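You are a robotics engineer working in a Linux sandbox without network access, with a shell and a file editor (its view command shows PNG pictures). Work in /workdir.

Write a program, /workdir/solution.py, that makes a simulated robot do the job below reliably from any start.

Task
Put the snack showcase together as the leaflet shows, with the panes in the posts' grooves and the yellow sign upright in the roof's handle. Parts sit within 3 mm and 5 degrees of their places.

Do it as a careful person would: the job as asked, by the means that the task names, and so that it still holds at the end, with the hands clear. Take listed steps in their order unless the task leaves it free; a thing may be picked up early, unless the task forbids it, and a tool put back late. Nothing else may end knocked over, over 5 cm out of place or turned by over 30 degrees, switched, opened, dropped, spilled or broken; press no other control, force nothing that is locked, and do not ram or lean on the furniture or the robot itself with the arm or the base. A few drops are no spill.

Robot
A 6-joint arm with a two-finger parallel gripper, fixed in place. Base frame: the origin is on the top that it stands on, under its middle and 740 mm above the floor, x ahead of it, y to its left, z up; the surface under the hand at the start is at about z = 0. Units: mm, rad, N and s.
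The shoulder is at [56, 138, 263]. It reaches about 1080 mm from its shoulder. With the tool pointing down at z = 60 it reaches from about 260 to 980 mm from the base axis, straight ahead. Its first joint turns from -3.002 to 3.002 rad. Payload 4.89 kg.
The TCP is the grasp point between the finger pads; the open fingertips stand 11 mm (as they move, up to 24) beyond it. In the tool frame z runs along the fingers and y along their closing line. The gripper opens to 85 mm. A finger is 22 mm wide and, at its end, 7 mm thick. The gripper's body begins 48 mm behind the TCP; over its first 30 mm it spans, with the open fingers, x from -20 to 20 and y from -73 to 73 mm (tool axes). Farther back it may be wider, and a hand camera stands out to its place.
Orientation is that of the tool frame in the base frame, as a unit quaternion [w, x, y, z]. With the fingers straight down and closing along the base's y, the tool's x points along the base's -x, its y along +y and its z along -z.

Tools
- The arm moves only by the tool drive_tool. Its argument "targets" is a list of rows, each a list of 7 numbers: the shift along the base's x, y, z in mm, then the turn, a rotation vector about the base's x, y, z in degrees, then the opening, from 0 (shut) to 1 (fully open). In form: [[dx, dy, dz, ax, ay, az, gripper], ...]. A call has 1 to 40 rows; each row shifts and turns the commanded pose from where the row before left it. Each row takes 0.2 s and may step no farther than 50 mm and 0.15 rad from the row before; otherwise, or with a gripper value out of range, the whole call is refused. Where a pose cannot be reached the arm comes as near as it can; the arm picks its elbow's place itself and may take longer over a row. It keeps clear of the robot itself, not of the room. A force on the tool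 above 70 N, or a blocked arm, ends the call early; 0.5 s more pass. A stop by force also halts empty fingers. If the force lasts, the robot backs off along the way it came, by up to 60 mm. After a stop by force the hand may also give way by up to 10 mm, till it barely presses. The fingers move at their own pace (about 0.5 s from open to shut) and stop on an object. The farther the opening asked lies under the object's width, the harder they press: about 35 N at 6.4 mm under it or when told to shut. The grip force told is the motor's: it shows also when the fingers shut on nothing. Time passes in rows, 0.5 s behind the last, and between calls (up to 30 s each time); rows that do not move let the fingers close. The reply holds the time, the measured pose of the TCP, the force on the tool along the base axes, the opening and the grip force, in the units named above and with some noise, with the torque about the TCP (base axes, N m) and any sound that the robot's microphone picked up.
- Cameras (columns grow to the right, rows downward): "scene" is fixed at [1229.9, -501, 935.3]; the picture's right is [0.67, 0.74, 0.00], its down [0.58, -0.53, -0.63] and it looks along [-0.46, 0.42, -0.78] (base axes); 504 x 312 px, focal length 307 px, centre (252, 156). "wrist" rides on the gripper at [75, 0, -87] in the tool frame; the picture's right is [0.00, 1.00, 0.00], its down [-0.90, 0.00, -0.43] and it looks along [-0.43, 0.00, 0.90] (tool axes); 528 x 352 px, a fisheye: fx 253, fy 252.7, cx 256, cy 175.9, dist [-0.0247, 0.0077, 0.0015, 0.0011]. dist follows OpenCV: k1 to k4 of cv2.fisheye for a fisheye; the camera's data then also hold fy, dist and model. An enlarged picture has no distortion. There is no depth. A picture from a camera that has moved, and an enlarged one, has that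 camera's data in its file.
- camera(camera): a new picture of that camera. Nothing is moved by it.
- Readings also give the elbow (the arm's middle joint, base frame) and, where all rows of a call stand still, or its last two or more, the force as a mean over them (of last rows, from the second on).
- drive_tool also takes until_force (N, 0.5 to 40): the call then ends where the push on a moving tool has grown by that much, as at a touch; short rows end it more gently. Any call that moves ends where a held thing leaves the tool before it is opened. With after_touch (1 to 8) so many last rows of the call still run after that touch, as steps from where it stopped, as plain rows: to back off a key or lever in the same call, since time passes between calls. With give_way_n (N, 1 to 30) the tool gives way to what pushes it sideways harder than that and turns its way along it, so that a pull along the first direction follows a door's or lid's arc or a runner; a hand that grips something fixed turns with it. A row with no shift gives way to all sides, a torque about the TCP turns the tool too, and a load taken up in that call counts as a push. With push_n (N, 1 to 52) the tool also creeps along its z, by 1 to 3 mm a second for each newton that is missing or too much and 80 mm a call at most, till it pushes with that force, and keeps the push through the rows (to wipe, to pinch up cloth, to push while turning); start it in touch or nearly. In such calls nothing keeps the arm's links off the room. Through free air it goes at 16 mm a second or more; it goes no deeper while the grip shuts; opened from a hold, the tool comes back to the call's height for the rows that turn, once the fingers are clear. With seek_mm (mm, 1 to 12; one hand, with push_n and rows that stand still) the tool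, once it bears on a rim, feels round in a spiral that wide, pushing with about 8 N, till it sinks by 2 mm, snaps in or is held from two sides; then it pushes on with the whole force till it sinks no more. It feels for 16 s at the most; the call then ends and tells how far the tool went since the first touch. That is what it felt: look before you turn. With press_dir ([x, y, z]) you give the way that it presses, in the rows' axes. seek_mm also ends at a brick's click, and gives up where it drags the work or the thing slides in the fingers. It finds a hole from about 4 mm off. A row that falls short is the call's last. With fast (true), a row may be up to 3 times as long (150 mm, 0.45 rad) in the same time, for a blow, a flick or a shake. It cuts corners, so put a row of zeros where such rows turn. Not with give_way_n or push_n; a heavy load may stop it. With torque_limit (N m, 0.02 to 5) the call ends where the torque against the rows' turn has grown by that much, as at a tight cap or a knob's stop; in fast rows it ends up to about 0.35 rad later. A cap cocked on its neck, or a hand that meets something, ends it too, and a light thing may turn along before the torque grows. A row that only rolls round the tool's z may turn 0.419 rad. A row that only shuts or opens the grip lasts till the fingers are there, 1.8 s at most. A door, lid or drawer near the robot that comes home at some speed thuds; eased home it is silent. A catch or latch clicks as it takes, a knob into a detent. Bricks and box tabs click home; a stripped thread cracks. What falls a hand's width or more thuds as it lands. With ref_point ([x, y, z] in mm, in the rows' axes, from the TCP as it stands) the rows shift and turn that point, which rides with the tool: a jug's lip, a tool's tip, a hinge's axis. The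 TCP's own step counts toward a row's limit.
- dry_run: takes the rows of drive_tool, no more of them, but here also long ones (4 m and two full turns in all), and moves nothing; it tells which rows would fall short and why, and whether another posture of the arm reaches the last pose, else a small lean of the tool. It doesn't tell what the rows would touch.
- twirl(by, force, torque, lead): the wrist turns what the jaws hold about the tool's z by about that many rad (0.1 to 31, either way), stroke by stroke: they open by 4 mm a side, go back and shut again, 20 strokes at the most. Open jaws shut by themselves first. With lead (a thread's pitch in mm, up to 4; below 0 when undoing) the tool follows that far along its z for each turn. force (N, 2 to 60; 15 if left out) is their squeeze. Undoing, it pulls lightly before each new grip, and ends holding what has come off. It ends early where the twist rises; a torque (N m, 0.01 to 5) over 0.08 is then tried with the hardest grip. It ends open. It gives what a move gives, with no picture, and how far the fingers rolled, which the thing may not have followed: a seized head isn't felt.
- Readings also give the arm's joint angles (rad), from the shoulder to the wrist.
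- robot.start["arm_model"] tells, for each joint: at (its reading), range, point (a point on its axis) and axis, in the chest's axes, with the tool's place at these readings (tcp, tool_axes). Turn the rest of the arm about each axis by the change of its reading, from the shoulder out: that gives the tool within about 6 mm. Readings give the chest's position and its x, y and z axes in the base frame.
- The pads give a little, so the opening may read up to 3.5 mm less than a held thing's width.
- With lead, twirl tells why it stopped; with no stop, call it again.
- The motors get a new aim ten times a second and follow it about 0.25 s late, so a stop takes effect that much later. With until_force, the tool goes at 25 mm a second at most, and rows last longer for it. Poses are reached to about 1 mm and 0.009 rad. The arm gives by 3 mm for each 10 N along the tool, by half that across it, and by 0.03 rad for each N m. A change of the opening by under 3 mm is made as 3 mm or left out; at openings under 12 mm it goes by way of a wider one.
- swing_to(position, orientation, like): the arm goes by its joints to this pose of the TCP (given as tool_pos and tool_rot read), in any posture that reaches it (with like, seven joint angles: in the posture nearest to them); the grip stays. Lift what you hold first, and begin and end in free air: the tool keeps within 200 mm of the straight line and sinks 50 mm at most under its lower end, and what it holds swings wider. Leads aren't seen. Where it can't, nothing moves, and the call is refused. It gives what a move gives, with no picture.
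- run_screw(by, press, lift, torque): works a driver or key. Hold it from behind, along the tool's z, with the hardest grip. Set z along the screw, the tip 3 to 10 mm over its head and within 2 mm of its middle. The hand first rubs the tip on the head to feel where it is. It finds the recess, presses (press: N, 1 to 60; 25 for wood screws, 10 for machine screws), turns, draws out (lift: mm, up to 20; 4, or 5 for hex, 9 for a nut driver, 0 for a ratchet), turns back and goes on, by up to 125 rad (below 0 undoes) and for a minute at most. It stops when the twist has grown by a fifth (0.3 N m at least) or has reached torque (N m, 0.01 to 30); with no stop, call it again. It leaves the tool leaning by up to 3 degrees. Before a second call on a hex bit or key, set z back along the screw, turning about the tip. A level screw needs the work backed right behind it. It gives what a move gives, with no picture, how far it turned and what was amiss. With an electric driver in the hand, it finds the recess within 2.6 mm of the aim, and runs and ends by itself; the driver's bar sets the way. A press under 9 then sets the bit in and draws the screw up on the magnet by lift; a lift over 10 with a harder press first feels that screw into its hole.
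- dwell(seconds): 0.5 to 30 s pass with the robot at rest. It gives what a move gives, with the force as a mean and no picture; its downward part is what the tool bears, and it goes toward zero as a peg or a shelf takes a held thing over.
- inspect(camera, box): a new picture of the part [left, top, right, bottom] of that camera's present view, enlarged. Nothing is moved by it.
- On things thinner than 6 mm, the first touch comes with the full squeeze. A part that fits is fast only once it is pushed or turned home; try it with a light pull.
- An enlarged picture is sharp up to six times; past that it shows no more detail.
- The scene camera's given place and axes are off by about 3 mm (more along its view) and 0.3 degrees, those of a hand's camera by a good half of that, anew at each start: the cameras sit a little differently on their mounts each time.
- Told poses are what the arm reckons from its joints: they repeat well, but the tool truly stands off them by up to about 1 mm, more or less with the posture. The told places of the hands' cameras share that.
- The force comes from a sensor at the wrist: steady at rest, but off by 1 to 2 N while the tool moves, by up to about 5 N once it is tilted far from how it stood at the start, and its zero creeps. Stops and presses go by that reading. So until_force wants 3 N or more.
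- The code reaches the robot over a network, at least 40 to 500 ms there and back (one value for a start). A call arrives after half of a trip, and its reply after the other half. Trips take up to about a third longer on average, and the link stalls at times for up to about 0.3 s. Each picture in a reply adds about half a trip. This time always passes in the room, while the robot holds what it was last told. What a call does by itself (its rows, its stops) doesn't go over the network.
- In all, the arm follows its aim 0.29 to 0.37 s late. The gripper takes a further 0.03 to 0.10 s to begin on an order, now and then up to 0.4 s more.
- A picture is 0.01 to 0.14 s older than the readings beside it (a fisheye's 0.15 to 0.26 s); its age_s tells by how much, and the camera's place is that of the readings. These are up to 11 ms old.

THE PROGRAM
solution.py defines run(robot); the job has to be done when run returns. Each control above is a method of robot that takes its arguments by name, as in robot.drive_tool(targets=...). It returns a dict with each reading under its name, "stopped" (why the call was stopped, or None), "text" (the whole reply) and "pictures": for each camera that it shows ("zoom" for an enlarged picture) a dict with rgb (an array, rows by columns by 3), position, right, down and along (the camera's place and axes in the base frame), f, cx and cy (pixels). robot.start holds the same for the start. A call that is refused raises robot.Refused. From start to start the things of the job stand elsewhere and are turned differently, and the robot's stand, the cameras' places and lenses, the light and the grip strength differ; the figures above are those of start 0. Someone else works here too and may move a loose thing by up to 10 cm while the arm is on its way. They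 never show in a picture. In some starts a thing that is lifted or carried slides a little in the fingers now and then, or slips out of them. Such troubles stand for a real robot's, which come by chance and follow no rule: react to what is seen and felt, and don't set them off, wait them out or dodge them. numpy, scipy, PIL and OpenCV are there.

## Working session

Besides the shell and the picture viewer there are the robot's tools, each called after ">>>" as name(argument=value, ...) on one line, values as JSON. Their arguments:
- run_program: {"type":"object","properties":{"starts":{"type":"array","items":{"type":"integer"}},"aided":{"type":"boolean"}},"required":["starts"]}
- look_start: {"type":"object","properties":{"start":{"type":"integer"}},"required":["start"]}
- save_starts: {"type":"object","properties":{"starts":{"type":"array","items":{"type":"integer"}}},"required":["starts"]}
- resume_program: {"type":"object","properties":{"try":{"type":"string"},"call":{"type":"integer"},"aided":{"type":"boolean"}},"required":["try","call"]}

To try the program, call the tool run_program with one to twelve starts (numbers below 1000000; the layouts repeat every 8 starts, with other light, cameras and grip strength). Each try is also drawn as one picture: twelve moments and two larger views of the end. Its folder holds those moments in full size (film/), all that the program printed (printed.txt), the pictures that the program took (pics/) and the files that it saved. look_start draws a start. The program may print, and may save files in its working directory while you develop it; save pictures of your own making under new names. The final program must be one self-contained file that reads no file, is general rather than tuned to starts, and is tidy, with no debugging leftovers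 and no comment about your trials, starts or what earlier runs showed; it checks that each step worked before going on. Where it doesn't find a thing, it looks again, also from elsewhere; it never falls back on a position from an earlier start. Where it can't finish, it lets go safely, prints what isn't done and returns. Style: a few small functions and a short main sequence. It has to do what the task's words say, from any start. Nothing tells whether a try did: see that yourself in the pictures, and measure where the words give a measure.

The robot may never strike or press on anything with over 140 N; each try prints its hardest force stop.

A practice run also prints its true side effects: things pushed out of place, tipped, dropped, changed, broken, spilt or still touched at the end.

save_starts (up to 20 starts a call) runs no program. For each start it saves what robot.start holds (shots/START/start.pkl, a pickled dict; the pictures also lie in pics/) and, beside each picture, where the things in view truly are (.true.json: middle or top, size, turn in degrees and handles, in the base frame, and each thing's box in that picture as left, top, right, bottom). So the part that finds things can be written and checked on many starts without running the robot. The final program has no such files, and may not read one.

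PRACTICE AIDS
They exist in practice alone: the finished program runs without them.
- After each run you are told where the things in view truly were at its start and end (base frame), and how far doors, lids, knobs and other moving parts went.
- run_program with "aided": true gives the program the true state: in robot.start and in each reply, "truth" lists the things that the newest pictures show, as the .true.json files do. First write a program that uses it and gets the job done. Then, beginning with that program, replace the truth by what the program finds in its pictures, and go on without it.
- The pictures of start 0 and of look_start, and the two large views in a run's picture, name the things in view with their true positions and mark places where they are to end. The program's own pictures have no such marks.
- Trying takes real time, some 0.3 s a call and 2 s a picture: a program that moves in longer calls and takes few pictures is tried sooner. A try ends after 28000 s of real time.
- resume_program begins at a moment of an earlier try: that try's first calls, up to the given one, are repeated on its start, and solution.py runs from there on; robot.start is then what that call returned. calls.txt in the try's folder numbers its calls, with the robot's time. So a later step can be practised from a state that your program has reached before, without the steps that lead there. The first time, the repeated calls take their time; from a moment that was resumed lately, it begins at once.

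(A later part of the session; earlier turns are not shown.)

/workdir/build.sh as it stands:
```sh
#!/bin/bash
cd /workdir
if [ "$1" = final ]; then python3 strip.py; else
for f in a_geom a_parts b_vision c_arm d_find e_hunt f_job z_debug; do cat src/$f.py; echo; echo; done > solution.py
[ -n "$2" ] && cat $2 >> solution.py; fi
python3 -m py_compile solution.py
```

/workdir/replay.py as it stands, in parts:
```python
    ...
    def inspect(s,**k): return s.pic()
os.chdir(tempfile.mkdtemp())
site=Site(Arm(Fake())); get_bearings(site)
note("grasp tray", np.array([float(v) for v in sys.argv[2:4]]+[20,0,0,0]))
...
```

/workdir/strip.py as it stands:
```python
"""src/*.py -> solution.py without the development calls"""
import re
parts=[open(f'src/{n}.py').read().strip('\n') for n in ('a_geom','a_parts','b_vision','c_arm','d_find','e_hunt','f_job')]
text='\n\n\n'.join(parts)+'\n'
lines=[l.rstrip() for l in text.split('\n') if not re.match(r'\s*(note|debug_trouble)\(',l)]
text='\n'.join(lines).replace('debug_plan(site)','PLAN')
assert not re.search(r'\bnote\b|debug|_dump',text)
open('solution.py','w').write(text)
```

```bash
cd /workdir && grep -vE '^\S+\s+fit' runs/064_start120/log.txt | cut -c1-230 | head -36
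```

```text
[1:672] expected [12.55  0.   46.85]
[2:672] TRUTH start [608.0, -40.0, 247.0] -2.0 0 [184.0, 311.0] in tool [18.94 -0.12 76.31] tool [606.  -39.6 325.6] gap 3.9 F [ 0.5 -0.1 -3.2]
[3:672] carry 29.84
[5:674] TRUTH 3 rows [607.0, -38.0, 248.0] -2.0 1 [183.0, 312.0] in tool [18.91  0.37 76.  ] tool [605.5 -38.5 326.3] gap 3.9 F [ 0.9  0.1 -3.2]
[6:674] base [-0.37 -0.13  0.38 -0.   -0.   -0.17] 1.0
[8:677] TRUTH 5 rows [602.0, -38.0, 245.0] -2.0 9 [163.0, 327.0] in tool [19.01  0.41 76.13] tool [612.2 -38.5 322.8] gap 3.9 F [ 0.1  0.4 -1.9]
[10:678] TRUTH 3 rows [601.0, -39.0, 246.0] -2.0 9 [163.0, 329.0] in tool [18.92  0.16 76.05] tool [611.9 -39.6 323.6] gap 3.9 F [-0.3 -0.1 -1.8]
[12:680] TRUTH 3 rows [601.0, -38.0, 246.0] -2.0 9 [164.0, 328.0] in tool [19.05  0.71 76.42] tool [611.2 -38.8 324.1] gap 3.9 F [ 0.4  0.  -2.4]
[14:683] TRUTH 8 rows [604.0, -39.0, 225.0] -2.0 10 [141.0, 309.0] in tool [19.11 -0.14 76.22] tool [614.3 -39.6 302.9] gap 3.9 F [0.1 0.  0.7]
[16:686] TRUTH 9 rows [611.0, -40.0, 224.0] -2.0 10 [140.0, 308.0] in tool [20.59 -0.73 75.49] tool [621.8 -39.9 301.5] gap 3.9 F [-0.3 -0.1 -0.2]
[18:690] TRUTH 17 rows [586.0, -38.0, 205.0] -2.0 25 [95.0, 315.0] in tool [39.25  0.6  61.79] tool [607.4 -39.1 275. ] gap 3.9 F [ 0.3  0.  -3. ]
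[18:690] rock touch [  1.9    0.14 111.    -0.28  -0.41  -0.  ]
[18:690] !! long pane: it has missed a groove
[18:690]    at [607.4 -39.1 275. ] gap 3.9 F [ 0.3  0.  -3. ] stopped in row 15: the force on the tool changed by as much as was asked; the commanded po
[22:692] TRUTH 4 rows [586.0, -38.0, 255.0] -2.0 25 [145.0, 365.0] in tool [39.34  0.2  62.33] tool [607.5 -38.7 325.5] gap 3.9 F [ 0.4  0.2 -3.5]
[24:696] TRUTH 14 rows [913.0, -203.0, 282.0] 0.0 21 [178.0, 385.0] in tool [37.19 -0.5  69.49] tool [ 930.7 -202.8  358.8] gap 3.9 F [ 0.5  0.6 -2.7]
[26:704] TRUTH 12 rows [913.0, -202.0, 111.0] 0.0 21 [7.0, 214.0] in tool [37.23 -0.35 69.1 ] tool [ 931.  -201.3  187.4] gap 3.9 F [ 0.3  0.4 -2.4]
[28:709] TRUTH 24 rows [934.0, -202.0, 64.0] 0.0 0 [0.0, 127.0] in tool [18.79  0.08 78.01] tool [ 931.4 -201.9  144.2] gap 3.9 F [-0.1  0.   0.3]
[28:709] square [ -8.72   0.1  -31.     0.1   -0.4   -0.13] [-0.1  0.   0.3] [ 931. -202.  127.    0.    0.    0.]
[30:710] TRUTH 2 rows [934.0, -204.0, 64.0] 0.0 2 [0.0, 127.0] in tool [17.37 -2.9  77.53] tool [ 930.8 -201.4  143.4] gap 14.0 F [ 0.1  0.2 -0.8]
[32:714] TRUTH 10 rows [934.0, -205.0, 64.0] 0.0 3 [0.0, 127.0] in tool [ 9.31 -2.79 47.7 ] tool [ 930.7 -202.4  112.5] gap 14.0 F [ 0.5  0.4 -0.8]
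[34:715] TRUTH 2 rows [934.0, -202.0, 64.0] 0.0 0 [0.0, 127.0] in tool [ 9.29  0.3  47.62] tool [ 930.6 -202.1  112.4] gap 3.9 F [ 0.7  0.2 -1.1]
[34:715] regrip [ 0.   -0.04  0.   -0.24 -0.    0.08] [ 0.7  0.2 -1.1] 3.9
[34:715] carry 0.0
[35:718]    reply: t: 718.5 | tool_pos: [851.7, -162.5, 313.3] | tool_rot: [0.132, 0.003, 0.991, -0.003] | ft_force: [0.4, 0.7, -1.5] | moment: [-0.07, 0.05, -0.02] | finger_gap: 0.0 | gripper_force: 21.2 | joint angles: [-0.398, 
[36:718] !! long pane: it slipped out of the fingers
[36:718]    at [ 851.7 -162.5  313.3] gap 0.0 F [ 0.4  0.7 -1.5] stopped in row 11: the held thing left the tool; the commanded pose is now the measured on
[50:729] follow [0.3  0.18 0.   0.   0.   0.01] 1.0
[65:740] see long pane [ 0.    5.57 -0.12 -2.51  0.    0.  ] 0.21
[67:743] TRUTH 9 rows [982.0, 126.0, 70.0] -26.0 2 [6.0, 133.0] in tool [ -2.69  74.62 150.22] tool [947.6  59.9 220.3] gap 85.3 F [0.2 0.5 0.1]
[69:745] TRUTH 3 rows [982.0, 126.0, 70.0] -26.0 2 [6.0, 133.0] in tool [ -0.27  74.57 151.33] tool [948.5  59.3 221.3] gap 85.3 F [-0.2  0.1  0. ]
[96:768] views None
[96:768] fallen [ 924.92 -259.98    2.85   89.7    -0.36    1.38] -0.87
[96:768] !! long pane: the hand cannot get at it
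[96:768]    at [ 781.62 -262.06  300.26] gap 85.3 F [ 0.8  0.7 -3.1] None
[110:795] follow [-0.02  0.07  0.    0.    0.    0.02] 1.0
```

```bash
cd /workdir; ./build.sh final && cmp solution.py tmp/src_063/solution.py && echo same
```

```text
same
```

>>> run_program(starts=[132,133,134,135,136,137,138,139,140,141,142,143])

```text
start 132: the program ran to its end; ended at 926 s after 491 calls; force stops 0; side effects: none; picture: runs/065_start132/film.png
truly, at the start (base frame, mm): showcase base middle [592.0, -176.0, 29.0], turned -9.0 degrees; water pan middle [298.0, -34.0, 14.0], turned -6.0 degrees; snack tray middle [816.0, -262.0, 10.0], turned -5.0 degrees; snack tray middle [915.0, -306.0, 10.0], turned 1.0 degrees; snack tray middle [1040.0, -283.0, 10.0], turned 22.0 degrees; corner post middle [576.0, 28.0, 84.0], turned -3.0 degrees; corner post middle [636.0, 25.0, 84.0], turned -3.0 degrees; corner post middle [696.0, 21.0, 84.0], turned -3.0 degrees; corner post middle [756.0, 18.0, 84.0], turned -3.0 degrees; short pane middle [917.0, -45.0, 70.0], turned -19.0 degrees; short pane middle [927.0, -14.0, 70.0], turned -19.0 degrees; long pane middle [938.0, 18.0, 70.0], turned -19.0 degrees; long pane middle [948.0, 49.0, 70.0], turned -19.0 degrees; showcase roof middle [254.0, -238.0, 20.0], turned 6.0 degrees; snack sign middle [906.0, -78.0, 36.0], turned -19.0 degrees; leaflet middle [364.0, 189.0, 133.0], turned -5.0 degrees
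truly, at the end (base frame, mm): showcase base middle [592.0, -176.0, 29.0], turned -9.0 degrees; snack tray middle [593.0, -176.0, 62.0], turned -9.0 degrees; snack tray middle [516.0, -164.0, 62.0], turned -9.0 degrees; snack tray middle [671.0, -188.0, 62.0], turned -9.0 degrees; corner post middle [733.0, -117.0, 102.0], turned -9.0 degrees; corner post middle [452.0, -236.0, 102.0], turned -9.0 degrees; corner post middle [709.0, -275.0, 102.0], turned -9.0 degrees; short pane middle [721.0, -195.0, 116.0], turned 81.0 degrees; long pane middle [580.0, -255.0, 116.0], turned -9.0 degrees; showcase roof middle [592.0, -176.0, 192.0], turned -9.0 degrees; snack sign middle [593.0, -176.0, 228.0], turned -9.0 degrees; post block middle [666.0, 24.0, 12.0], turned -3.0 degrees
the showcase is together

start 133: the program ran to its end; ended at 77 s after 47 calls; force stops 0; side effects: none; picture: runs/065_start133/film.png
truly, at the start (base frame, mm): showcase base middle [605.0, -151.0, 29.0], turned 4.0 degrees; water pan middle [283.0, -17.0, 14.0], turned 0.0 degrees; snack tray middle [822.0, -222.0, 10.0], turned -9.0 degrees; snack tray middle [926.0, -222.0, 10.0], turned 1.0 degrees; snack tray middle [1054.0, -192.0, 10.0], turned -1.0 degrees; corner post middle [450.0, 43.0, 84.0], turned -12.0 degrees; corner post middle [508.0, 30.0, 84.0], turned -12.0 degrees; corner post middle [567.0, 18.0, 84.0], turned -12.0 degrees; corner post middle [626.0, 6.0, 84.0], turned -12.0 degrees; short pane middle [937.0, -17.0, 70.0], turned 14.0 degrees; short pane middle [929.0, 15.0, 70.0], turned 14.0 degrees; long pane middle [921.0, 47.0, 70.0], turned 14.0 degrees; long pane middle [914.0, 79.0, 70.0], turned 14.0 degrees; showcase roof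 middle [243.0, -205.0, 20.0], turned 4.0 degrees; snack sign middle [945.0, -51.0, 36.0], turned 14.0 degrees; leaflet middle [326.0, 229.0, 133.0], turned 8.0 degrees
truly, at the end (base frame, mm): showcase base middle [605.0, -151.0, 29.0], turned 4.0 degrees; water pan middle [283.0, -17.0, 14.0], turned 0.0 degrees; snack tray middle [822.0, -222.0, 10.0], turned -9.0 degrees; snack tray middle [926.0, -222.0, 10.0], turned 1.0 degrees; snack tray middle [1054.0, -192.0, 10.0], turned -1.0 degrees; corner post middle [450.0, 43.0, 84.0], turned -12.0 degrees; corner post middle [508.0, 30.0, 84.0], turned -12.0 degrees; corner post middle [567.0, 18.0, 84.0], turned -12.0 degrees; corner post middle [626.0, 6.0, 84.0], turned -12.0 degrees; short pane middle [937.0, -17.0, 70.0], turned 14.0 degrees; short pane middle [929.0, 15.0, 70.0], turned 14.0 degrees; long pane middle [921.0, 47.0, 70.0], turned 14.0 degrees; long pane middle [914.0, 79.0, 70.0], turned 14.0 degrees; showcase roof middle [243.0, -205.0, 20.0], turned 4.0 degrees; snack sign middle [945.0, -51.0, 36.0], turned 14.0 degrees; post block middle [538.0, 24.0, 12.0], turned -12.0 degrees
the base is no longer where it was
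the base is no longer where it was
the base is no longer where it was
the work place is not as expected; not done: water pan, tray, tray, tray, post, post, post, post, short pane, short pane, long pane, long pane, roof, sign

start 134: the program ran to its end; ended at 954 s after 496 calls; force stops 0; side effects: none; picture: runs/065_start134/film.png
truly, at the start (base frame, mm): showcase base middle [604.0, -165.0, 29.0], turned 4.0 degrees; water pan middle [295.0, -12.0, 14.0], turned 19.0 degrees; snack tray middle [819.0, -289.0, 10.0], turned 6.0 degrees; snack tray middle [927.0, -295.0, 10.0], turned -6.0 degrees; snack tray middle [1055.0, -252.0, 10.0], turned -13.0 degrees; corner post middle [446.0, -16.0, 84.0], turned 7.0 degrees; corner post middle [506.0, -9.0, 84.0], turned 7.0 degrees; corner post middle [565.0, -2.0, 84.0], turned 7.0 degrees; corner post middle [625.0, 5.0, 84.0], turned 7.0 degrees; short pane middle [860.0, -37.0, 70.0], turned -25.0 degrees; short pane middle [874.0, -7.0, 70.0], turned -25.0 degrees; long pane middle [888.0, 23.0, 70.0], turned -25.0 degrees; long pane middle [901.0, 53.0, 70.0], turned -25.0 degrees; showcase roof middle [283.0, -220.0, 20.0], turned 0.0 degrees; snack sign middle [846.0, -69.0, 36.0], turned -25.0 degrees; post block middle [535.0, -5.0, 12.0], turned 7.0 degrees
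truly, at the end (base frame, mm): showcase base middle [604.0, -165.0, 29.0], turned 4.0 degrees; snack tray middle [604.0, -164.0, 62.0], turned 4.0 degrees; snack tray middle [527.0, -169.0, 62.0], turned 4.0 degrees; snack tray middle [683.0, -158.0, 62.0], turned 4.0 degrees; corner post middle [469.0, -94.0, 102.0], turned 4.0 degrees; corner post middle [480.0, -254.0, 102.0], turned 4.0 degrees; corner post middle [740.0, -235.0, 102.0], turned 4.0 degrees; short pane middle [474.0, -173.0, 116.0], turned 94.0 degrees; long pane middle [610.0, -244.0, 116.0], turned 4.0 degrees; showcase roof middle [604.0, -164.0, 192.0], turned 4.0 degrees; snack sign middle [604.0, -164.0, 228.0], turned 4.0 degrees; post block middle [535.0, -5.0, 12.0], turned 7.0 degrees
the showcase is together

start 135: the program ran to its end; ended at 1042 s after 547 calls; force stops 0; side effects: none; picture: runs/065_start135/film.png
truly, at the start (base frame, mm): showcase base middle [596.0, -165.0, 29.0], turned -9.0 degrees; water pan middle [247.0, -17.0, 14.0], turned -21.0 degrees; snack tray middle [822.0, -174.0, 10.0], turned -2.0 degrees; snack tray middle [920.0, -222.0, 10.0], turned 6.0 degrees; snack tray middle [1079.0, -201.0, 10.0], turned 12.0 degrees; corner post middle [522.0, 20.0, 84.0], turned 8.0 degrees; corner post middle [582.0, 28.0, 84.0], turned 8.0 degrees; corner post middle [641.0, 36.0, 84.0], turned 8.0 degrees; corner post middle [701.0, 45.0, 84.0], turned 8.0 degrees; short pane middle [913.0, 29.0, 70.0], turned 35.0 degrees; short pane middle [894.0, 56.0, 70.0], turned 35.0 degrees; long pane middle [875.0, 83.0, 70.0], turned 35.0 degrees; long pane middle [856.0, 110.0, 70.0], turned 35.0 degrees; showcase roof middle [266.0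, -212.0, 20.0], turned 1.0 degrees; snack sign middle [933.0, 0.0, 36.0], turned 35.0 degrees
truly, at the end (base frame, mm): showcase base middle [596.0, -165.0, 29.0], turned -9.0 degrees; snack tray middle [674.0, -177.0, 62.0], turned -9.0 degrees; corner post middle [737.0, -106.0, 102.0], turned -9.0 degrees; corner post middle [454.0, -223.0, 102.0], turned -9.0 degrees; corner post middle [711.0, -264.0, 102.0], turned -9.0 degrees; short pane middle [724.0, -185.0, 116.0], turned 81.0 degrees; long pane middle [583.0, -244.0, 116.0], turned -9.0 degrees; showcase roof middle [595.0, -166.0, 192.0], turned -9.0 degrees; snack sign middle [596.0, -165.0, 228.0], turned -9.0 degrees; post block middle [612.0, 32.0, 12.0], turned 8.0 degrees
tray: it is no longer where it was
tray: it does not go home
the showcase is together

start 136: the program ran to its end; ended at 913 s after 494 calls; force stops 0; side effects: none; picture: runs/065_start136/film.png
truly, at the start (base frame, mm): showcase base middle [602.0, -119.0, 29.0], turned -2.0 degrees; water pan middle [397.0, 60.0, 14.0], turned 1.0 degrees; snack tray middle [831.0, -202.0, 10.0], turned 0.0 degrees; snack tray middle [925.0, -163.0, 10.0], turned 3.0 degrees; snack tray middle [1075.0, -170.0, 10.0], turned -12.0 degrees; corner post middle [606.0, 34.0, 84.0], turned -1.0 degrees; corner post middle [666.0, 33.0, 84.0], turned -1.0 degrees; corner post middle [726.0, 31.0, 84.0], turned -1.0 degrees; corner post middle [786.0, 30.0, 84.0], turned -1.0 degrees; short pane middle [939.0, 37.0, 70.0], turned -26.0 degrees; short pane middle [953.0, 67.0, 70.0], turned -26.0 degrees; long pane middle [968.0, 96.0, 70.0], turned -26.0 degrees; long pane middle [982.0, 126.0, 70.0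], turned -26.0 degrees; showcase roof middle [271.0, -141.0, 20.0], turned -6.0 degrees; snack sign middle [923.0, 6.0, 36.0], turned -26.0 degrees; post block middle [696.0, 32.0, 12.0], turned -1.0 degrees
truly, at the end (base frame, mm): showcase base middle [602.0, -119.0, 29.0], turned -2.0 degrees; snack tray middle [602.0, -120.0, 62.0], turned -2.0 degrees; snack tray middle [524.0, -117.0, 62.0], turned -2.0 degrees; snack tray middle [681.0, -122.0, 62.0], turned -2.0 degrees; corner post middle [735.0, -45.0, 102.0], turned -2.0 degrees; corner post middle [469.0, -194.0, 102.0], turned -2.0 degrees; corner post middle [729.0, -204.0, 102.0], turned -2.0 degrees; short pane middle [473.0, -114.0, 116.0], turned 88.0 degrees; short pane middle [732.0, -125.0, 116.0], turned 88.0 degrees; long pane middle [606.0, -40.0, 116.0], turned -2.0 degrees; long pane middle [600.0, -199.0, 116.0], turned -2.0 degrees; showcase roof middle [602.0, -120.0, 192.0], turned -3.0 degrees; snack sign middle [603.0, -120.0, 228.0], turned -2.0 degrees; post block middle [696.0, 31.0, 12.0], turned -1.0 degrees
the showcase is together

start 137: the program ran to its end; ended at 839 s after 481 calls; force stops 0; side effects: none; picture: runs/065_start137/film.png
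truly, at the start (base frame, mm): showcase base middle [599.0, -116.0, 29.0], turned 2.0 degrees; water pan middle [268.0, -2.0, 14.0], turned 15.0 degrees; snack tray middle [811.0, -232.0, 10.0], turned 6.0 degrees; snack tray middle [917.0, -243.0, 10.0], turned -5.0 degrees; snack tray middle [1079.0, -191.0, 10.0], turned 19.0 degrees; corner post middle [475.0, 49.0, 84.0], turned 1.0 degrees; corner post middle [535.0, 50.0, 84.0], turned 1.0 degrees; corner post middle [595.0, 51.0, 84.0], turned 1.0 degrees; corner post middle [655.0, 53.0, 84.0], turned 1.0 degrees; short pane middle [890.0, -72.0, 70.0], turned -3.0 degrees; short pane middle [892.0, -39.0, 70.0], turned -3.0 degrees; long pane middle [894.0, -6.0, 70.0], turned -3.0 degrees; long pane middle [896.0, 27.0, 70.0], turned -3.0 degrees; showcase roof middle [261.0, -189.0, 20.0], turned 2.0 degrees; snack sign middle [888.0, -107.0, 36.0], turned -3.0 degrees
truly, at the end (base frame, mm): showcase base middle [599.0, -116.0, 29.0], turned 2.0 degrees; snack tray middle [600.0, -116.0, 62.0], turned 2.0 degrees; snack tray middle [521.0, -119.0, 62.0], turned 2.0 degrees; snack tray middle [678.0, -114.0, 62.0], turned 2.0 degrees; corner post middle [727.0, -32.0, 102.0], turned 1.0 degrees; corner post middle [472.0, -199.0, 102.0], turned 2.0 degrees; corner post middle [732.0, -192.0, 102.0], turned 2.0 degrees; short pane middle [729.0, -112.0, 116.0], turned 92.0 degrees; long pane middle [603.0, -195.0, 116.0], turned 1.0 degrees; showcase roof middle [600.0, -116.0, 192.0], turned 2.0 degrees; snack sign middle [600.0, -116.0, 228.0], turned 2.0 degrees
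the showcase is together

start 138: the program ran to its end; ended at 848 s after 498 calls; force stops 0; side effects: none; picture: runs/065_start138/film.png
truly, at the start (base frame, mm): showcase base middle [600.0, -129.0, 29.0], turned 9.0 degrees; water pan middle [262.0, -13.0, 14.0], turned 1.0 degrees; snack tray middle [827.0, -242.0, 10.0], turned 0.0 degrees; snack tray middle [932.0, -235.0, 10.0], turned 1.0 degrees; snack tray middle [1067.0, -223.0, 10.0], turned -11.0 degrees; corner post middle [541.0, 53.0, 84.0], turned -4.0 degrees; corner post middle [601.0, 49.0, 84.0], turned -4.0 degrees; corner post middle [661.0, 46.0, 84.0], turned -4.0 degrees; corner post middle [721.0, 42.0, 84.0], turned -4.0 degrees; short pane middle [958.0, -54.0, 70.0], turned -9.0 degrees; short pane middle [963.0, -22.0, 70.0], turned -9.0 degrees; long pane middle [968.0, 11.0, 70.0], turned -9.0 degrees; long pane middle [973.0, 44.0, 70.0], turned -9.0 degrees; showcase roof middle [271.0, -183.0, 20.0], turned 2.0 degrees; snack sign middle [953.0, -89.0, 36.0], turned -9.0 degrees; post block middle [631.0, 47.0, 12.0], turned -4.0 degrees
truly, at the end (base frame, mm): showcase base middle [600.0, -129.0, 29.0], turned 9.0 degrees; snack tray middle [600.0, -128.0, 62.0], turned 9.0 degrees; snack tray middle [523.0, -141.0, 62.0], turned 9.0 degrees; snack tray middle [678.0, -115.0, 62.0], turned 9.0 degrees; corner post middle [715.0, -29.0, 102.0], turned 9.0 degrees; corner post middle [484.0, -229.0, 102.0], turned 9.0 degrees; corner post middle [741.0, -187.0, 102.0], turned 9.0 degrees; short pane middle [471.0, -149.0, 116.0], turned 99.0 degrees; short pane middle [728.0, -107.0, 116.0], turned 99.0 degrees; long pane middle [587.0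, -49.0, 116.0], turned 9.0 degrees; long pane middle [613.0, -207.0, 116.0], turned 9.0 degrees; showcase roof middle [599.0, -128.0, 192.0], turned 9.0 degrees; snack sign middle [599.0, -128.0, 228.0], turned 9.0 degrees; post block middle [631.0, 47.0, 12.0], turned -4.0 degrees
tray: it does not go home
the showcase is together

start 139: the program ran to its end; ended at 1150 s after 626 calls; force stops 0; side effects: none; picture: runs/065_start139/film.png
truly, at the start (base frame, mm): showcase base middle [613.0, -68.0, 29.0], turned 0.0 degrees; water pan middle [319.0, 50.0, 14.0], turned 6.0 degrees; snack tray middle [816.0, -170.0, 10.0], turned 1.0 degrees; snack tray middle [916.0, -185.0, 10.0], turned -4.0 degrees; snack tray middle [1031.0, -202.0, 10.0], turned -8.0 degrees; corner post middle [578.0, 91.0, 84.0], turned 1.0 degrees; corner post middle [638.0, 92.0, 84.0], turned 1.0 degrees; corner post middle [698.0, 94.0, 84.0], turned 1.0 degrees; corner post middle [758.0, 95.0, 84.0], turned 1.0 degrees; short pane middle [943.0, 21.0, 70.0], turned -31.0 degrees; short pane middle [959.0, 49.0, 70.0], turned -31.0 degrees; long pane middle [976.0, 77.0, 70.0], turned -31.0 degrees; long pane middle [993.0, 106.0, 70.0], turned -31.0 degrees; showcase roof middle [253.0, -162.0, 20.0], turned 0.0 degrees; snack sign middle [925.0, -9.0, 36.0], turned -31.0 degrees; post block middle [668.0, 93.0, 12.0], turned 1.0 degrees
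truly, at the end (base frame, mm): showcase base middle [613.0, -68.0, 29.0], turned 0.0 degrees; snack tray middle [612.0, -67.0, 62.0], turned -1.0 degrees; snack tray middle [534.0, -67.0, 62.0], turned 0.0 degrees; snack tray middle [692.0, -68.0, 62.0], turned -180.0 degrees; corner post middle [743.0, 11.0, 102.0], turned -1.0 degrees; corner post middle [482.0, -147.0, 102.0], turned 0.0 degrees; corner post middle [742.0, -148.0, 102.0], turned 0.0 degrees; short pane middle [742.0, -69.0, 116.0], turned 90.0 degrees; long pane middle [613.0, 12.0, 116.0], turned 0.0 degrees; long pane middle [613.0, -147.0, 116.0], turned 0.0 degrees; showcase roof middle [613.0, -68.0, 192.0], turned 0.0 degrees; snack sign middle [613.0, -68.0, 228.0], turned 0.0 degrees
tray: it slipped out of the fingers
roof: it is no longer where it was
the showcase is together

start 140: the program ran to its end; ended at 944 s after 494 calls; force stops 0; side effects: none; picture: runs/065_start140/film.png
truly, at the start (base frame, mm): showcase base middle [592.0, -176.0, 29.0], turned -9.0 degrees; water pan middle [298.0, -34.0, 14.0], turned -6.0 degrees; snack tray middle [816.0, -262.0, 10.0], turned -5.0 degrees; snack tray middle [915.0, -306.0, 10.0], turned 1.0 degrees; snack tray middle [1040.0, -283.0, 10.0], turned 22.0 degrees; corner post middle [576.0, 28.0, 84.0], turned -3.0 degrees; corner post middle [636.0, 25.0, 84.0], turned -3.0 degrees; corner post middle [696.0, 21.0, 84.0], turned -3.0 degrees; corner post middle [756.0, 18.0, 84.0], turned -3.0 degrees; short pane middle [917.0, -45.0, 70.0], turned -19.0 degrees; short pane middle [927.0, -14.0, 70.0], turned -19.0 degrees; long pane middle [938.0, 18.0, 70.0], turned -19.0 degrees; long pane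 middle [948.0, 49.0, 70.0], turned -19.0 degrees; showcase roof middle [254.0, -238.0, 20.0], turned 6.0 degrees; snack sign middle [906.0, -78.0, 36.0], turned -19.0 degrees; leaflet middle [364.0, 189.0, 133.0], turned -5.0 degrees
truly, at the end (base frame, mm): showcase base middle [592.0, -176.0, 29.0], turned -9.0 degrees; snack tray middle [592.0, -177.0, 62.0], turned -9.0 degrees; snack tray middle [515.0, -165.0, 62.0], turned -9.0 degrees; snack tray middle [670.0, -189.0, 62.0], turned -8.0 degrees; corner post middle [476.0, -78.0, 102.0], turned -9.0 degrees; corner post middle [452.0, -236.0, 102.0], turned -9.0 degrees; corner post middle [709.0, -275.0, 102.0], turned -9.0 degrees; short pane middle [464.0, -156.0, 116.0], turned 81.0 degrees; long pane middle [580.0, -255.0, 116.0], turned -9.0 degrees; showcase roof middle [592.0, -176.0, 192.0], turned -8.0 degrees; snack sign middle [593.0, -177.0, 228.0], turned -9.0 degrees; post block middle [666.0, 23.0, 12.0], turned -3.0 degrees
the showcase is together

start 141: the program ran to its end; ended at 920 s after 507 calls; force stops 0; side effects: none; picture: runs/065_start141/film.png
truly, at the start (base frame, mm): showcase base middle [605.0, -151.0, 29.0], turned 4.0 degrees; water pan middle [283.0, -17.0, 14.0], turned 0.0 degrees; snack tray middle [822.0, -222.0, 10.0], turned -9.0 degrees; snack tray middle [926.0, -222.0, 10.0], turned 1.0 degrees; snack tray middle [1054.0, -192.0, 10.0], turned -1.0 degrees; corner post middle [450.0, 43.0, 84.0], turned -12.0 degrees; corner post middle [508.0, 30.0, 84.0], turned -12.0 degrees; corner post middle [567.0, 18.0, 84.0], turned -12.0 degrees; corner post middle [626.0, 6.0, 84.0], turned -12.0 degrees; short pane middle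 [937.0, -17.0, 70.0], turned 14.0 degrees; short pane middle [929.0, 15.0, 70.0], turned 14.0 degrees; long pane middle [921.0, 47.0, 70.0], turned 14.0 degrees; long pane middle [914.0, 79.0, 70.0], turned 14.0 degrees; showcase roof middle [243.0, -205.0, 20.0], turned 4.0 degrees; snack sign middle [945.0, -51.0, 36.0], turned 14.0 degrees; post block middle [538.0, 24.0, 12.0], turned -12.0 degrees
truly, at the end (base frame, mm): showcase base middle [605.0, -151.0, 29.0], turned 4.0 degrees; snack tray middle [683.0, -145.0, 62.0], turned 4.0 degrees; corner post middle [729.0, -62.0, 102.0], turned 4.0 degrees; corner post middle [481.0, -240.0, 102.0], turned 4.0 degrees; corner post middle [741.0, -221.0, 102.0], turned 4.0 degrees; short pane middle [735.0, -143.0, 116.0], turned 94.0 degrees; long pane middle [611.0, -231.0, 116.0], turned 4.0 degrees; showcase roof middle [605.0, -151.0, 192.0], turned 4.0 degrees; snack sign middle [606.0, -151.0, 228.0], turned 4.0 degrees; post block middle [538.0, 24.0, 12.0], turned -12.0 degrees
tray: it is no longer where it was
the showcase is together

start 142: the program ran to its end; ended at 890 s after 483 calls; force stops 0; side effects: none; picture: runs/065_start142/film.png
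truly, at the start (base frame, mm): showcase base middle [604.0, -165.0, 29.0], turned 4.0 degrees; water pan middle [295.0, -12.0, 14.0], turned 19.0 degrees; snack tray middle [819.0, -289.0, 10.0], turned 6.0 degrees; snack tray middle [927.0, -295.0, 10.0], turned -6.0 degrees; snack tray middle [1055.0, -252.0, 10.0], turned -13.0 degrees; corner post middle [446.0, -16.0, 84.0], turned 7.0 degrees; corner post middle [506.0, -9.0, 84.0], turned 7.0 degrees; corner post middle [565.0, -2.0, 84.0], turned 7.0 degrees; corner post middle [625.0, 5.0, 84.0], turned 7.0 degrees; short pane middle [860.0, -37.0, 70.0], turned -25.0 degrees; short pane middle [874.0, -7.0, 70.0], turned -25.0 degrees; long pane middle [888.0, 23.0, 70.0], turned -25.0 degrees; long pane middle [901.0, 53.0, 70.0], turned -25.0 degrees; showcase roof middle [283.0, -220.0, 20.0], turned 0.0 degrees; snack sign middle [846.0, -69.0, 36.0], turned -25.0 degrees; leaflet middle [319.0, 198.0, 133.0], turned 0.0 degrees
truly, at the end (base frame, mm): showcase base middle [604.0, -165.0, 29.0], turned 4.0 degrees; snack tray middle [527.0, -169.0, 62.0], turned 4.0 degrees; corner post middle [468.0, -94.0, 102.0], turned 4.0 degrees; corner post middle [480.0, -254.0, 102.0], turned 4.0 degrees; corner post middle [740.0, -235.0, 102.0], turned 4.0 degrees; short pane middle [474.0, -173.0, 116.0], turned 94.0 degrees; long pane middle [610.0, -244.0, 116.0], turned 4.0 degrees; showcase roof middle [604.0, -165.0, 192.0], turned 4.0 degrees; snack sign middle [604.0, -165.0, 228.0], turned 4.0 degrees; post block middle [535.0, -5.0, 12.0], turned 6.0 degrees
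the showcase is together

start 143: the program ran to its end; ended at 1078 s after 563 calls; force stops 0; side effects: none; picture: runs/065_start143/film.png
truly, at the start (base frame, mm): showcase base middle [595.0, -165.0, 29.0], turned -9.0 degrees; water pan middle [247.0, -17.0, 14.0], turned -21.0 degrees; snack tray middle [822.0, -174.0, 10.0], turned -2.0 degrees; snack tray middle [920.0, -222.0, 10.0], turned 6.0 degrees; snack tray middle [1079.0, -202.0, 10.0], turned 12.0 degrees; corner post middle [522.0, 19.0, 84.0], turned 8.0 degrees; corner post middle [582.0, 28.0, 84.0], turned 8.0 degrees; corner post middle [641.0, 36.0, 84.0], turned 8.0 degrees; corner post middle [701.0, 45.0, 84.0], turned 8.0 degrees; short pane middle [913.0, 29.0, 70.0], turned 35.0 degrees; short pane middle [894.0, 55.0, 70.0], turned 35.0 degrees; long pane middle [875.0, 82.0, 70.0], turned 35.0 degrees; long pane middle [856.0, 109.0, 70.0], turned 35.0 degrees; showcase roof middle [265.0, -212.0, 20.0], turned 1.0 degrees; snack sign middle [933.0, 0.0, 36.0], turned 35.0 degrees; post block middle [611.0, 32.0, 12.0], turned 8.0 degrees
truly, at the end (base frame, mm): showcase base middle [595.0, -165.0, 29.0], turned -9.0 degrees; snack tray middle [674.0, -177.0, 62.0], turned -9.0 degrees; corner post middle [736.0, -107.0, 102.0], turned -10.0 degrees; corner post middle [454.0, -223.0, 102.0], turned -9.0 degrees; corner post middle [711.0, -264.0, 102.0], turned -9.0 degrees; short pane middle [724.0, -185.0, 116.0], turned 81.0 degrees; showcase roof middle [595.0, -165.0, 192.0], turned -9.0 degrees; snack sign middle [595.0, -165.0, 228.0], turned -9.0 degrees; post block middle [612.0, 32.0, 12.0], turned 8.0 degrees
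tray: it is no longer where it was
the showcase is together
```

```bash
cd /workdir; sed -i 's|^site=Site(Arm(Fake())); get_bearings(site)|site=Site(Arm(Fake()))\ntry: get_bearings(site)\nexcept Exception as e: _b.print("EXC",e)|; s|^os.chdir(tempfile.mkdtemp())|shutil.rmtree("/workdir/tmp/rp",ignore_errors=True); os.mkdir("/workdir/tmp/rp"); os.chdir("/workdir/tmp/rp")|' replay.py; python3 replay.py 065_start133 822 -222; sed -n 60,208p src/b_vision.py; cd tmp/rp && python3 ../../mont.py ../v.jpg 3 0.5 fit00[1-6].jpg
```

```text
the base is no longer where it was
the base is no longer where it was
the base is no longer where it was
EXC the work place is not as expected
[7:0]   fit1 n=24 [ 605.46 -149.72   49.4 ] 4.09 d [-0.7  -4.7  -2.6  -0.48  0.18  2.09] sup 0.90
[8:0]   fit2 n=24 [ 605.5  -149.69   49.44] 4.07 d [-0.66 -4.67 -2.56 -0.45  0.19  2.07] sup 0.88
[11:0]   fit3 n=24 [ 605.13 -150.7    48.62] 4.13 d [-0.4  -0.95 -3.38 -0.   -0.    0.04] sup 0.91
[14:0]   fit4 n=24 [ 605.26 -149.86   48.49] 4.14 d [-0.22 -0.12 -3.51 -0.    0.    0.06] sup 0.78
[17:0]   fit5 n=24 [ 605.93 -150.69   50.24] 4.13 d [ 0.39 -1.   -1.76 -0.    0.    0.04] sup 0.57
[17:0] !! the base is no longer where it was
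[21:0]   fit6 n=24 [ 605.42 -149.79   49.46] 4.05 d [-0.05 -0.06 -2.54 -0.44  0.23 -0.04] sup 0.90
[22:0]   fit7 n=24 [ 605.37 -149.76   49.47] 4.02 d [-0.1  -0.03 -2.53 -0.46  0.17 -0.07] sup 0.81
[25:0]   fit8 n=24 [ 604.85 -150.68   48.78] 4.11 d [-0.63 -0.84 -3.22 -0.   -0.    0.06] sup 0.93
[28:0]   fit9 n=24 [ 605.49 -149.85   48.62] 4.13 d [ 0.07 -0.06 -3.38 -0.    0.    0.08] sup 0.76
[31:0]   fit10 n=24 [ 606.16 -150.75   50.08] 4.18 d [ 0.67 -1.01 -1.92 -0.    0.    0.13] sup 0.62
[31:0] !! the base is no longer where it was
[35:0]   fit11 n=24 [ 605.27 -149.62   49.3 ] 4.01 d [-0.14  0.18 -2.7  -0.49  0.22 -0.04] sup 0.81
[36:0]   fit12 n=24 [ 605.31 -149.62   49.25] 4.04 d [-0.1   0.17 -2.75 -0.47  0.19 -0.01] sup 0.80
[39:0]   fit13 n=24 [ 605.08 -150.56   48.58] 4.08 d [-0.26 -0.93 -3.42 -0.   -0.    0.07] sup 0.90
[42:0]   fit14 n=24 [ 605.12 -149.98   48.5 ] 4.14 d [-0.18 -0.35 -3.5  -0.    0.    0.13] sup 0.78
[45:0]   fit15 n=24 [ 606.18 -150.61   49.74] 4.21 d [ 0.84 -1.05 -2.26 -0.    0.    0.2 ] sup 0.65
[45:0] !! the base is no longer where it was
[45:0] grasp tray [ 822. -222.   20.    0.    0.    0.]

def dots(edges, spacing):
    """Points along the edges, and the stretch of edge that each stands for."""
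    points, stretches = [], []
    for a, b in edges:
        count = int(np.clip(np.linalg.norm(b - a) / spacing, 2, 24))
        points.append(a + np.outer((np.arange(count) + 1) / (count + 1), b - a))
        stretches.append(np.tile((b - a) / (count + 1), (count, 1)))
    return np.vstack(points), np.vstack(stretches)


class Probe:
    """The contrast across a model's edges in one view, as far to each side as `spans` can move them."""
    STEP = 0.5

    def __init__(self, view, edges, pose, spans, boxes=(), spacing=5.0):
        points, stretches = dots(edges, spacing)
        seen = view.shows(moved(pose, points), boxes)
        if seen.sum() < 4:
            raise Trouble("too little of it is in view")
        self.view, self.points = view, points[seen]
        self.pixels = view.project(moved(pose, self.points))
        along = (view.project(moved(pose, self.points + stretches[seen] / 100)) - self.pixels) * 100
        length = np.linalg.norm(along, axis=1, keepdims=True) + 1e-9
        self.normals = along[:, ::-1] * (1, -1) / length
        self.slopes = np.stack([self.offsets(pose @ frame(*step)) * 100 for step in np.eye(6) / 100], -1)
        self.reach = int(min((np.abs(self.slopes) @ spans).max(), 120)) + 8
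        across = np.arange(-self.reach, self.reach + 0.1, self.STEP)
        strip = (self.pixels[:, None, None] + across[:, None, None] * self.normals[:, None, None]
                 + np.linspace(-0.5, 0.5, 15)[:, None] * (along / length * length.clip(4, 24))[:, None, None])
        change = gaussian_filter1d(view.sample(strip).mean(2), 1.2, axis=1, order=1) / self.STEP
        self.contrast = np.linalg.norm(change, axis=-1)
        self.grain = np.clip(np.percentile(self.contrast, 30), 0.3, 1.2)

    def offsets(self, pose):
        """How far, in pixels, this pose moves each point across its edge."""
        return np.sum((self.view.project(moved(pose, self.points)) - self.pixels) * self.normals, -1)

    def votes(self, steps, blur):
        """How well the edges are backed after each of these small steps of the pose."""
        strength = self.contrast / (self.contrast + 8 * self.grain)
        strength = maximum_filter1d(strength, 2 * int(blur / self.STEP) + 1, axis=1)
        total = np.zeros(len(steps))
        for row, slope in zip(strength, self.slopes):
            total += row.take(((steps @ slope + self.reach) / self.STEP + 0.5).astype(int), mode="clip")
        return total

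    def peaks(self, width):
        """The offset of the best edge near each point, and whether there is one."""
        c = self.contrast
        across = np.arange(1, c.shape[1] - 1) * self.STEP - self.reach
        tops = (c[:, 1:-1] >= c[:, :-2]) & (c[:, 1:-1] > c[:, 2:]) & (c[:, 1:-1] > 3 * self.grain)
        worth = tops * c[:, 1:-1] * np.exp(-0.5 * (across / width) ** 2)
        best, rows = worth.argmax(1), np.arange(len(c))
        left, middle, right = (c[rows, best + k] for k in range(3))
        fine = 0.5 * (left - right) / np.minimum(left - 2 * middle + right, -1e-6)
        return across[best] + fine.clip(-1, 1) * self.STEP, tops[rows, best] & (np.abs(across[best]) < 2.5 * width)


def search(views, edges, pose, spans, **options):
    """The best pose on a grid of steps within `spans`, and that grid's pitch."""
    probes = [Probe(view, edges, pose, spans, **options) for view in views]
    gains = np.sqrt(np.mean(np.vstack([p.slopes for p in probes]) ** 2, 0))
    pitch = 0.8
    while np.prod(2 * np.ceil(spans * gains / pitch) + 1) > 60000:
        pitch *= 1.15
    counts = np.ceil(spans * gains / pitch).astype(int)
    axes = [np.linspace(-span, span, 2 * count + 1) for span, count in zip(spans, counts)]
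    steps = np.stack(np.meshgrid(*axes), -1).reshape(-1, 6)
    best = steps[np.argmax(sum(p.votes(steps, 0.6 * pitch) for p in probes) - 0.3 * steps ** 2 @ (spans + 1e-3) ** -2)]
    return pose @ frame(*best), spans / np.maximum(counts, 1)


def fit(views, edges, pose, spans, slack=0.0, **options):
    """The pose near `pose` at which the edges match the views, and the share of them that do.

    `spans` (x, y, z, rx, ry, rz) are searched; `slack` is given only to the final adjustment.
    """
    spans, slack = np.array(spans, float), np.array(slack)
    pose, pitch = search(views, edges, pose, spans, **options)
    pose, _ = search(views, edges, pose, np.minimum(spans, 2.5 * pitch), **options)
    prior, total = 1 / np.maximum(spans + slack, 1e-4) ** 2, np.zeros(6)
    for width in (2.0, 1.5, 1.2, 1.0):
        probes = [Probe(view, edges, pose, np.zeros(6), **options) for view in views]
        offsets, found = np.hstack([p.peaks(width) for p in probes])
        slopes, step = np.vstack([p.slopes for p in probes]), np.zeros(6)
        for _ in range(4):
            weights = found / (1 + ((offsets - slopes @ step) / (0.5 * width)) ** 2)
            step = np.linalg.solve((slopes.T * weights) @ slopes + np.diag(prior),
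                                   (slopes.T * weights) @ offsets - prior * total)
        pose, total = pose @ frame(*step), total + step
    return pose, np.mean(found * (np.abs(offsets - slopes @ step) < 1.2))


def best_fit(fits):
    return max(fits, key=lambda result: result[1])


# ---------------------------------------------------------------- spotting things by colour

CELL = 3.0
MAP_X, MAP_Y = np.meshgrid(np.arange(60, 1300, CELL), np.arange(-520, 400, CELL))


def colour_maps(view, height):
    """The view laid flat on a level plane, as maps of how well each cell fits each material."""
    points = np.stack([MAP_X, MAP_Y, np.full_like(MAP_X, height)], -1)
    seen = view.shows(points)
    r, g, b = np.moveaxis(2 * np.log(cv2.GaussianBlur(view.sample(view.project(points)), (0, 0), 0.7)), -1, 0)
    warm, green = r - b, g - (r + b) / 2
    table = seen & (warm <= np.percentile(warm[seen], 30)) if seen.any() else ~seen
    warm, green = warm - np.median(warm[table]), green - np.median(green[table])

    def over(value, low, high):
        return np.clip((value - low) / (high - low), 0, 1).astype(np.float32) * seen

    thing = over(warm, 0.2, 0.33)
    return {"thing": thing + np.float32(0.5) * ~seen,
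            "steel": thing * over(warm, 0.85, 0.7) * over(abs(green), 0.11, 0.07),
            "wood": thing * over(green, 0.0, 0.04) * np.maximum(over(warm, 0.65, 0.8), over(green, 0.04, 0.08)),
            "red": thing * over(green, -0.05, -0.1)}


def spot(view, part):
    """Level poses at which a patch of the part's colour and size lies in the view, the best first."""
    maps, (length, width) = colour_maps(view, part.rests), part.size[:2]
    rows, columns = MAP_X.shape
    side = int(np.hypot(rows, columns))

    def box(image, margin):
        size = [2 * int(round((extent / 2 + margin) / CELL - 0.5)) + 1 for extent in (length, width)]
        return cv2.boxFilter(image, -1, size, normalize=False), size[0] * size[1]

    yaws, scores = np.arange(-90, 90, 4.0), []
    for yaw in yaws:
        turn = cv2.getRotationMatrix2D((columns / 2, rows / 2), yaw, 1)
        turn[:, 2] += (side - columns) / 2, (side - rows) / 2
        own, thing = (cv2.warpAffine(maps[key], turn, (side, side), borderValue=0.5 * (key == "thing"))
                      for key in (part.colour, "wood" if part.colour == "wood" else "thing"))
        (inside, cells), (near, few), (far, many) = box(own, -2), box(thing, 5), box(thing, 14)
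        score = inside / cells - (far - near) / (many - few)
        scores.append(cv2.warpAffine(score, turn, (columns, rows), flags=cv2.WARP_INVERSE_MAP))
    best, turns, found = np.max(scores, 0), np.argmax(scores, 0), []
    while best.max() > 0.45 and len(found) < 6:
        cell = np.unravel_index(best.argmax(), best.shape)
        found.append((best[cell], frame(MAP_X[cell], MAP_Y[cell], part.rests, rz=yaws[turns[cell]])))
        best[np.hypot(MAP_X - MAP_X[cell], MAP_Y - MAP_Y[cell]) < 0.9 * min(length, width) + 10] = 0
    return found
```

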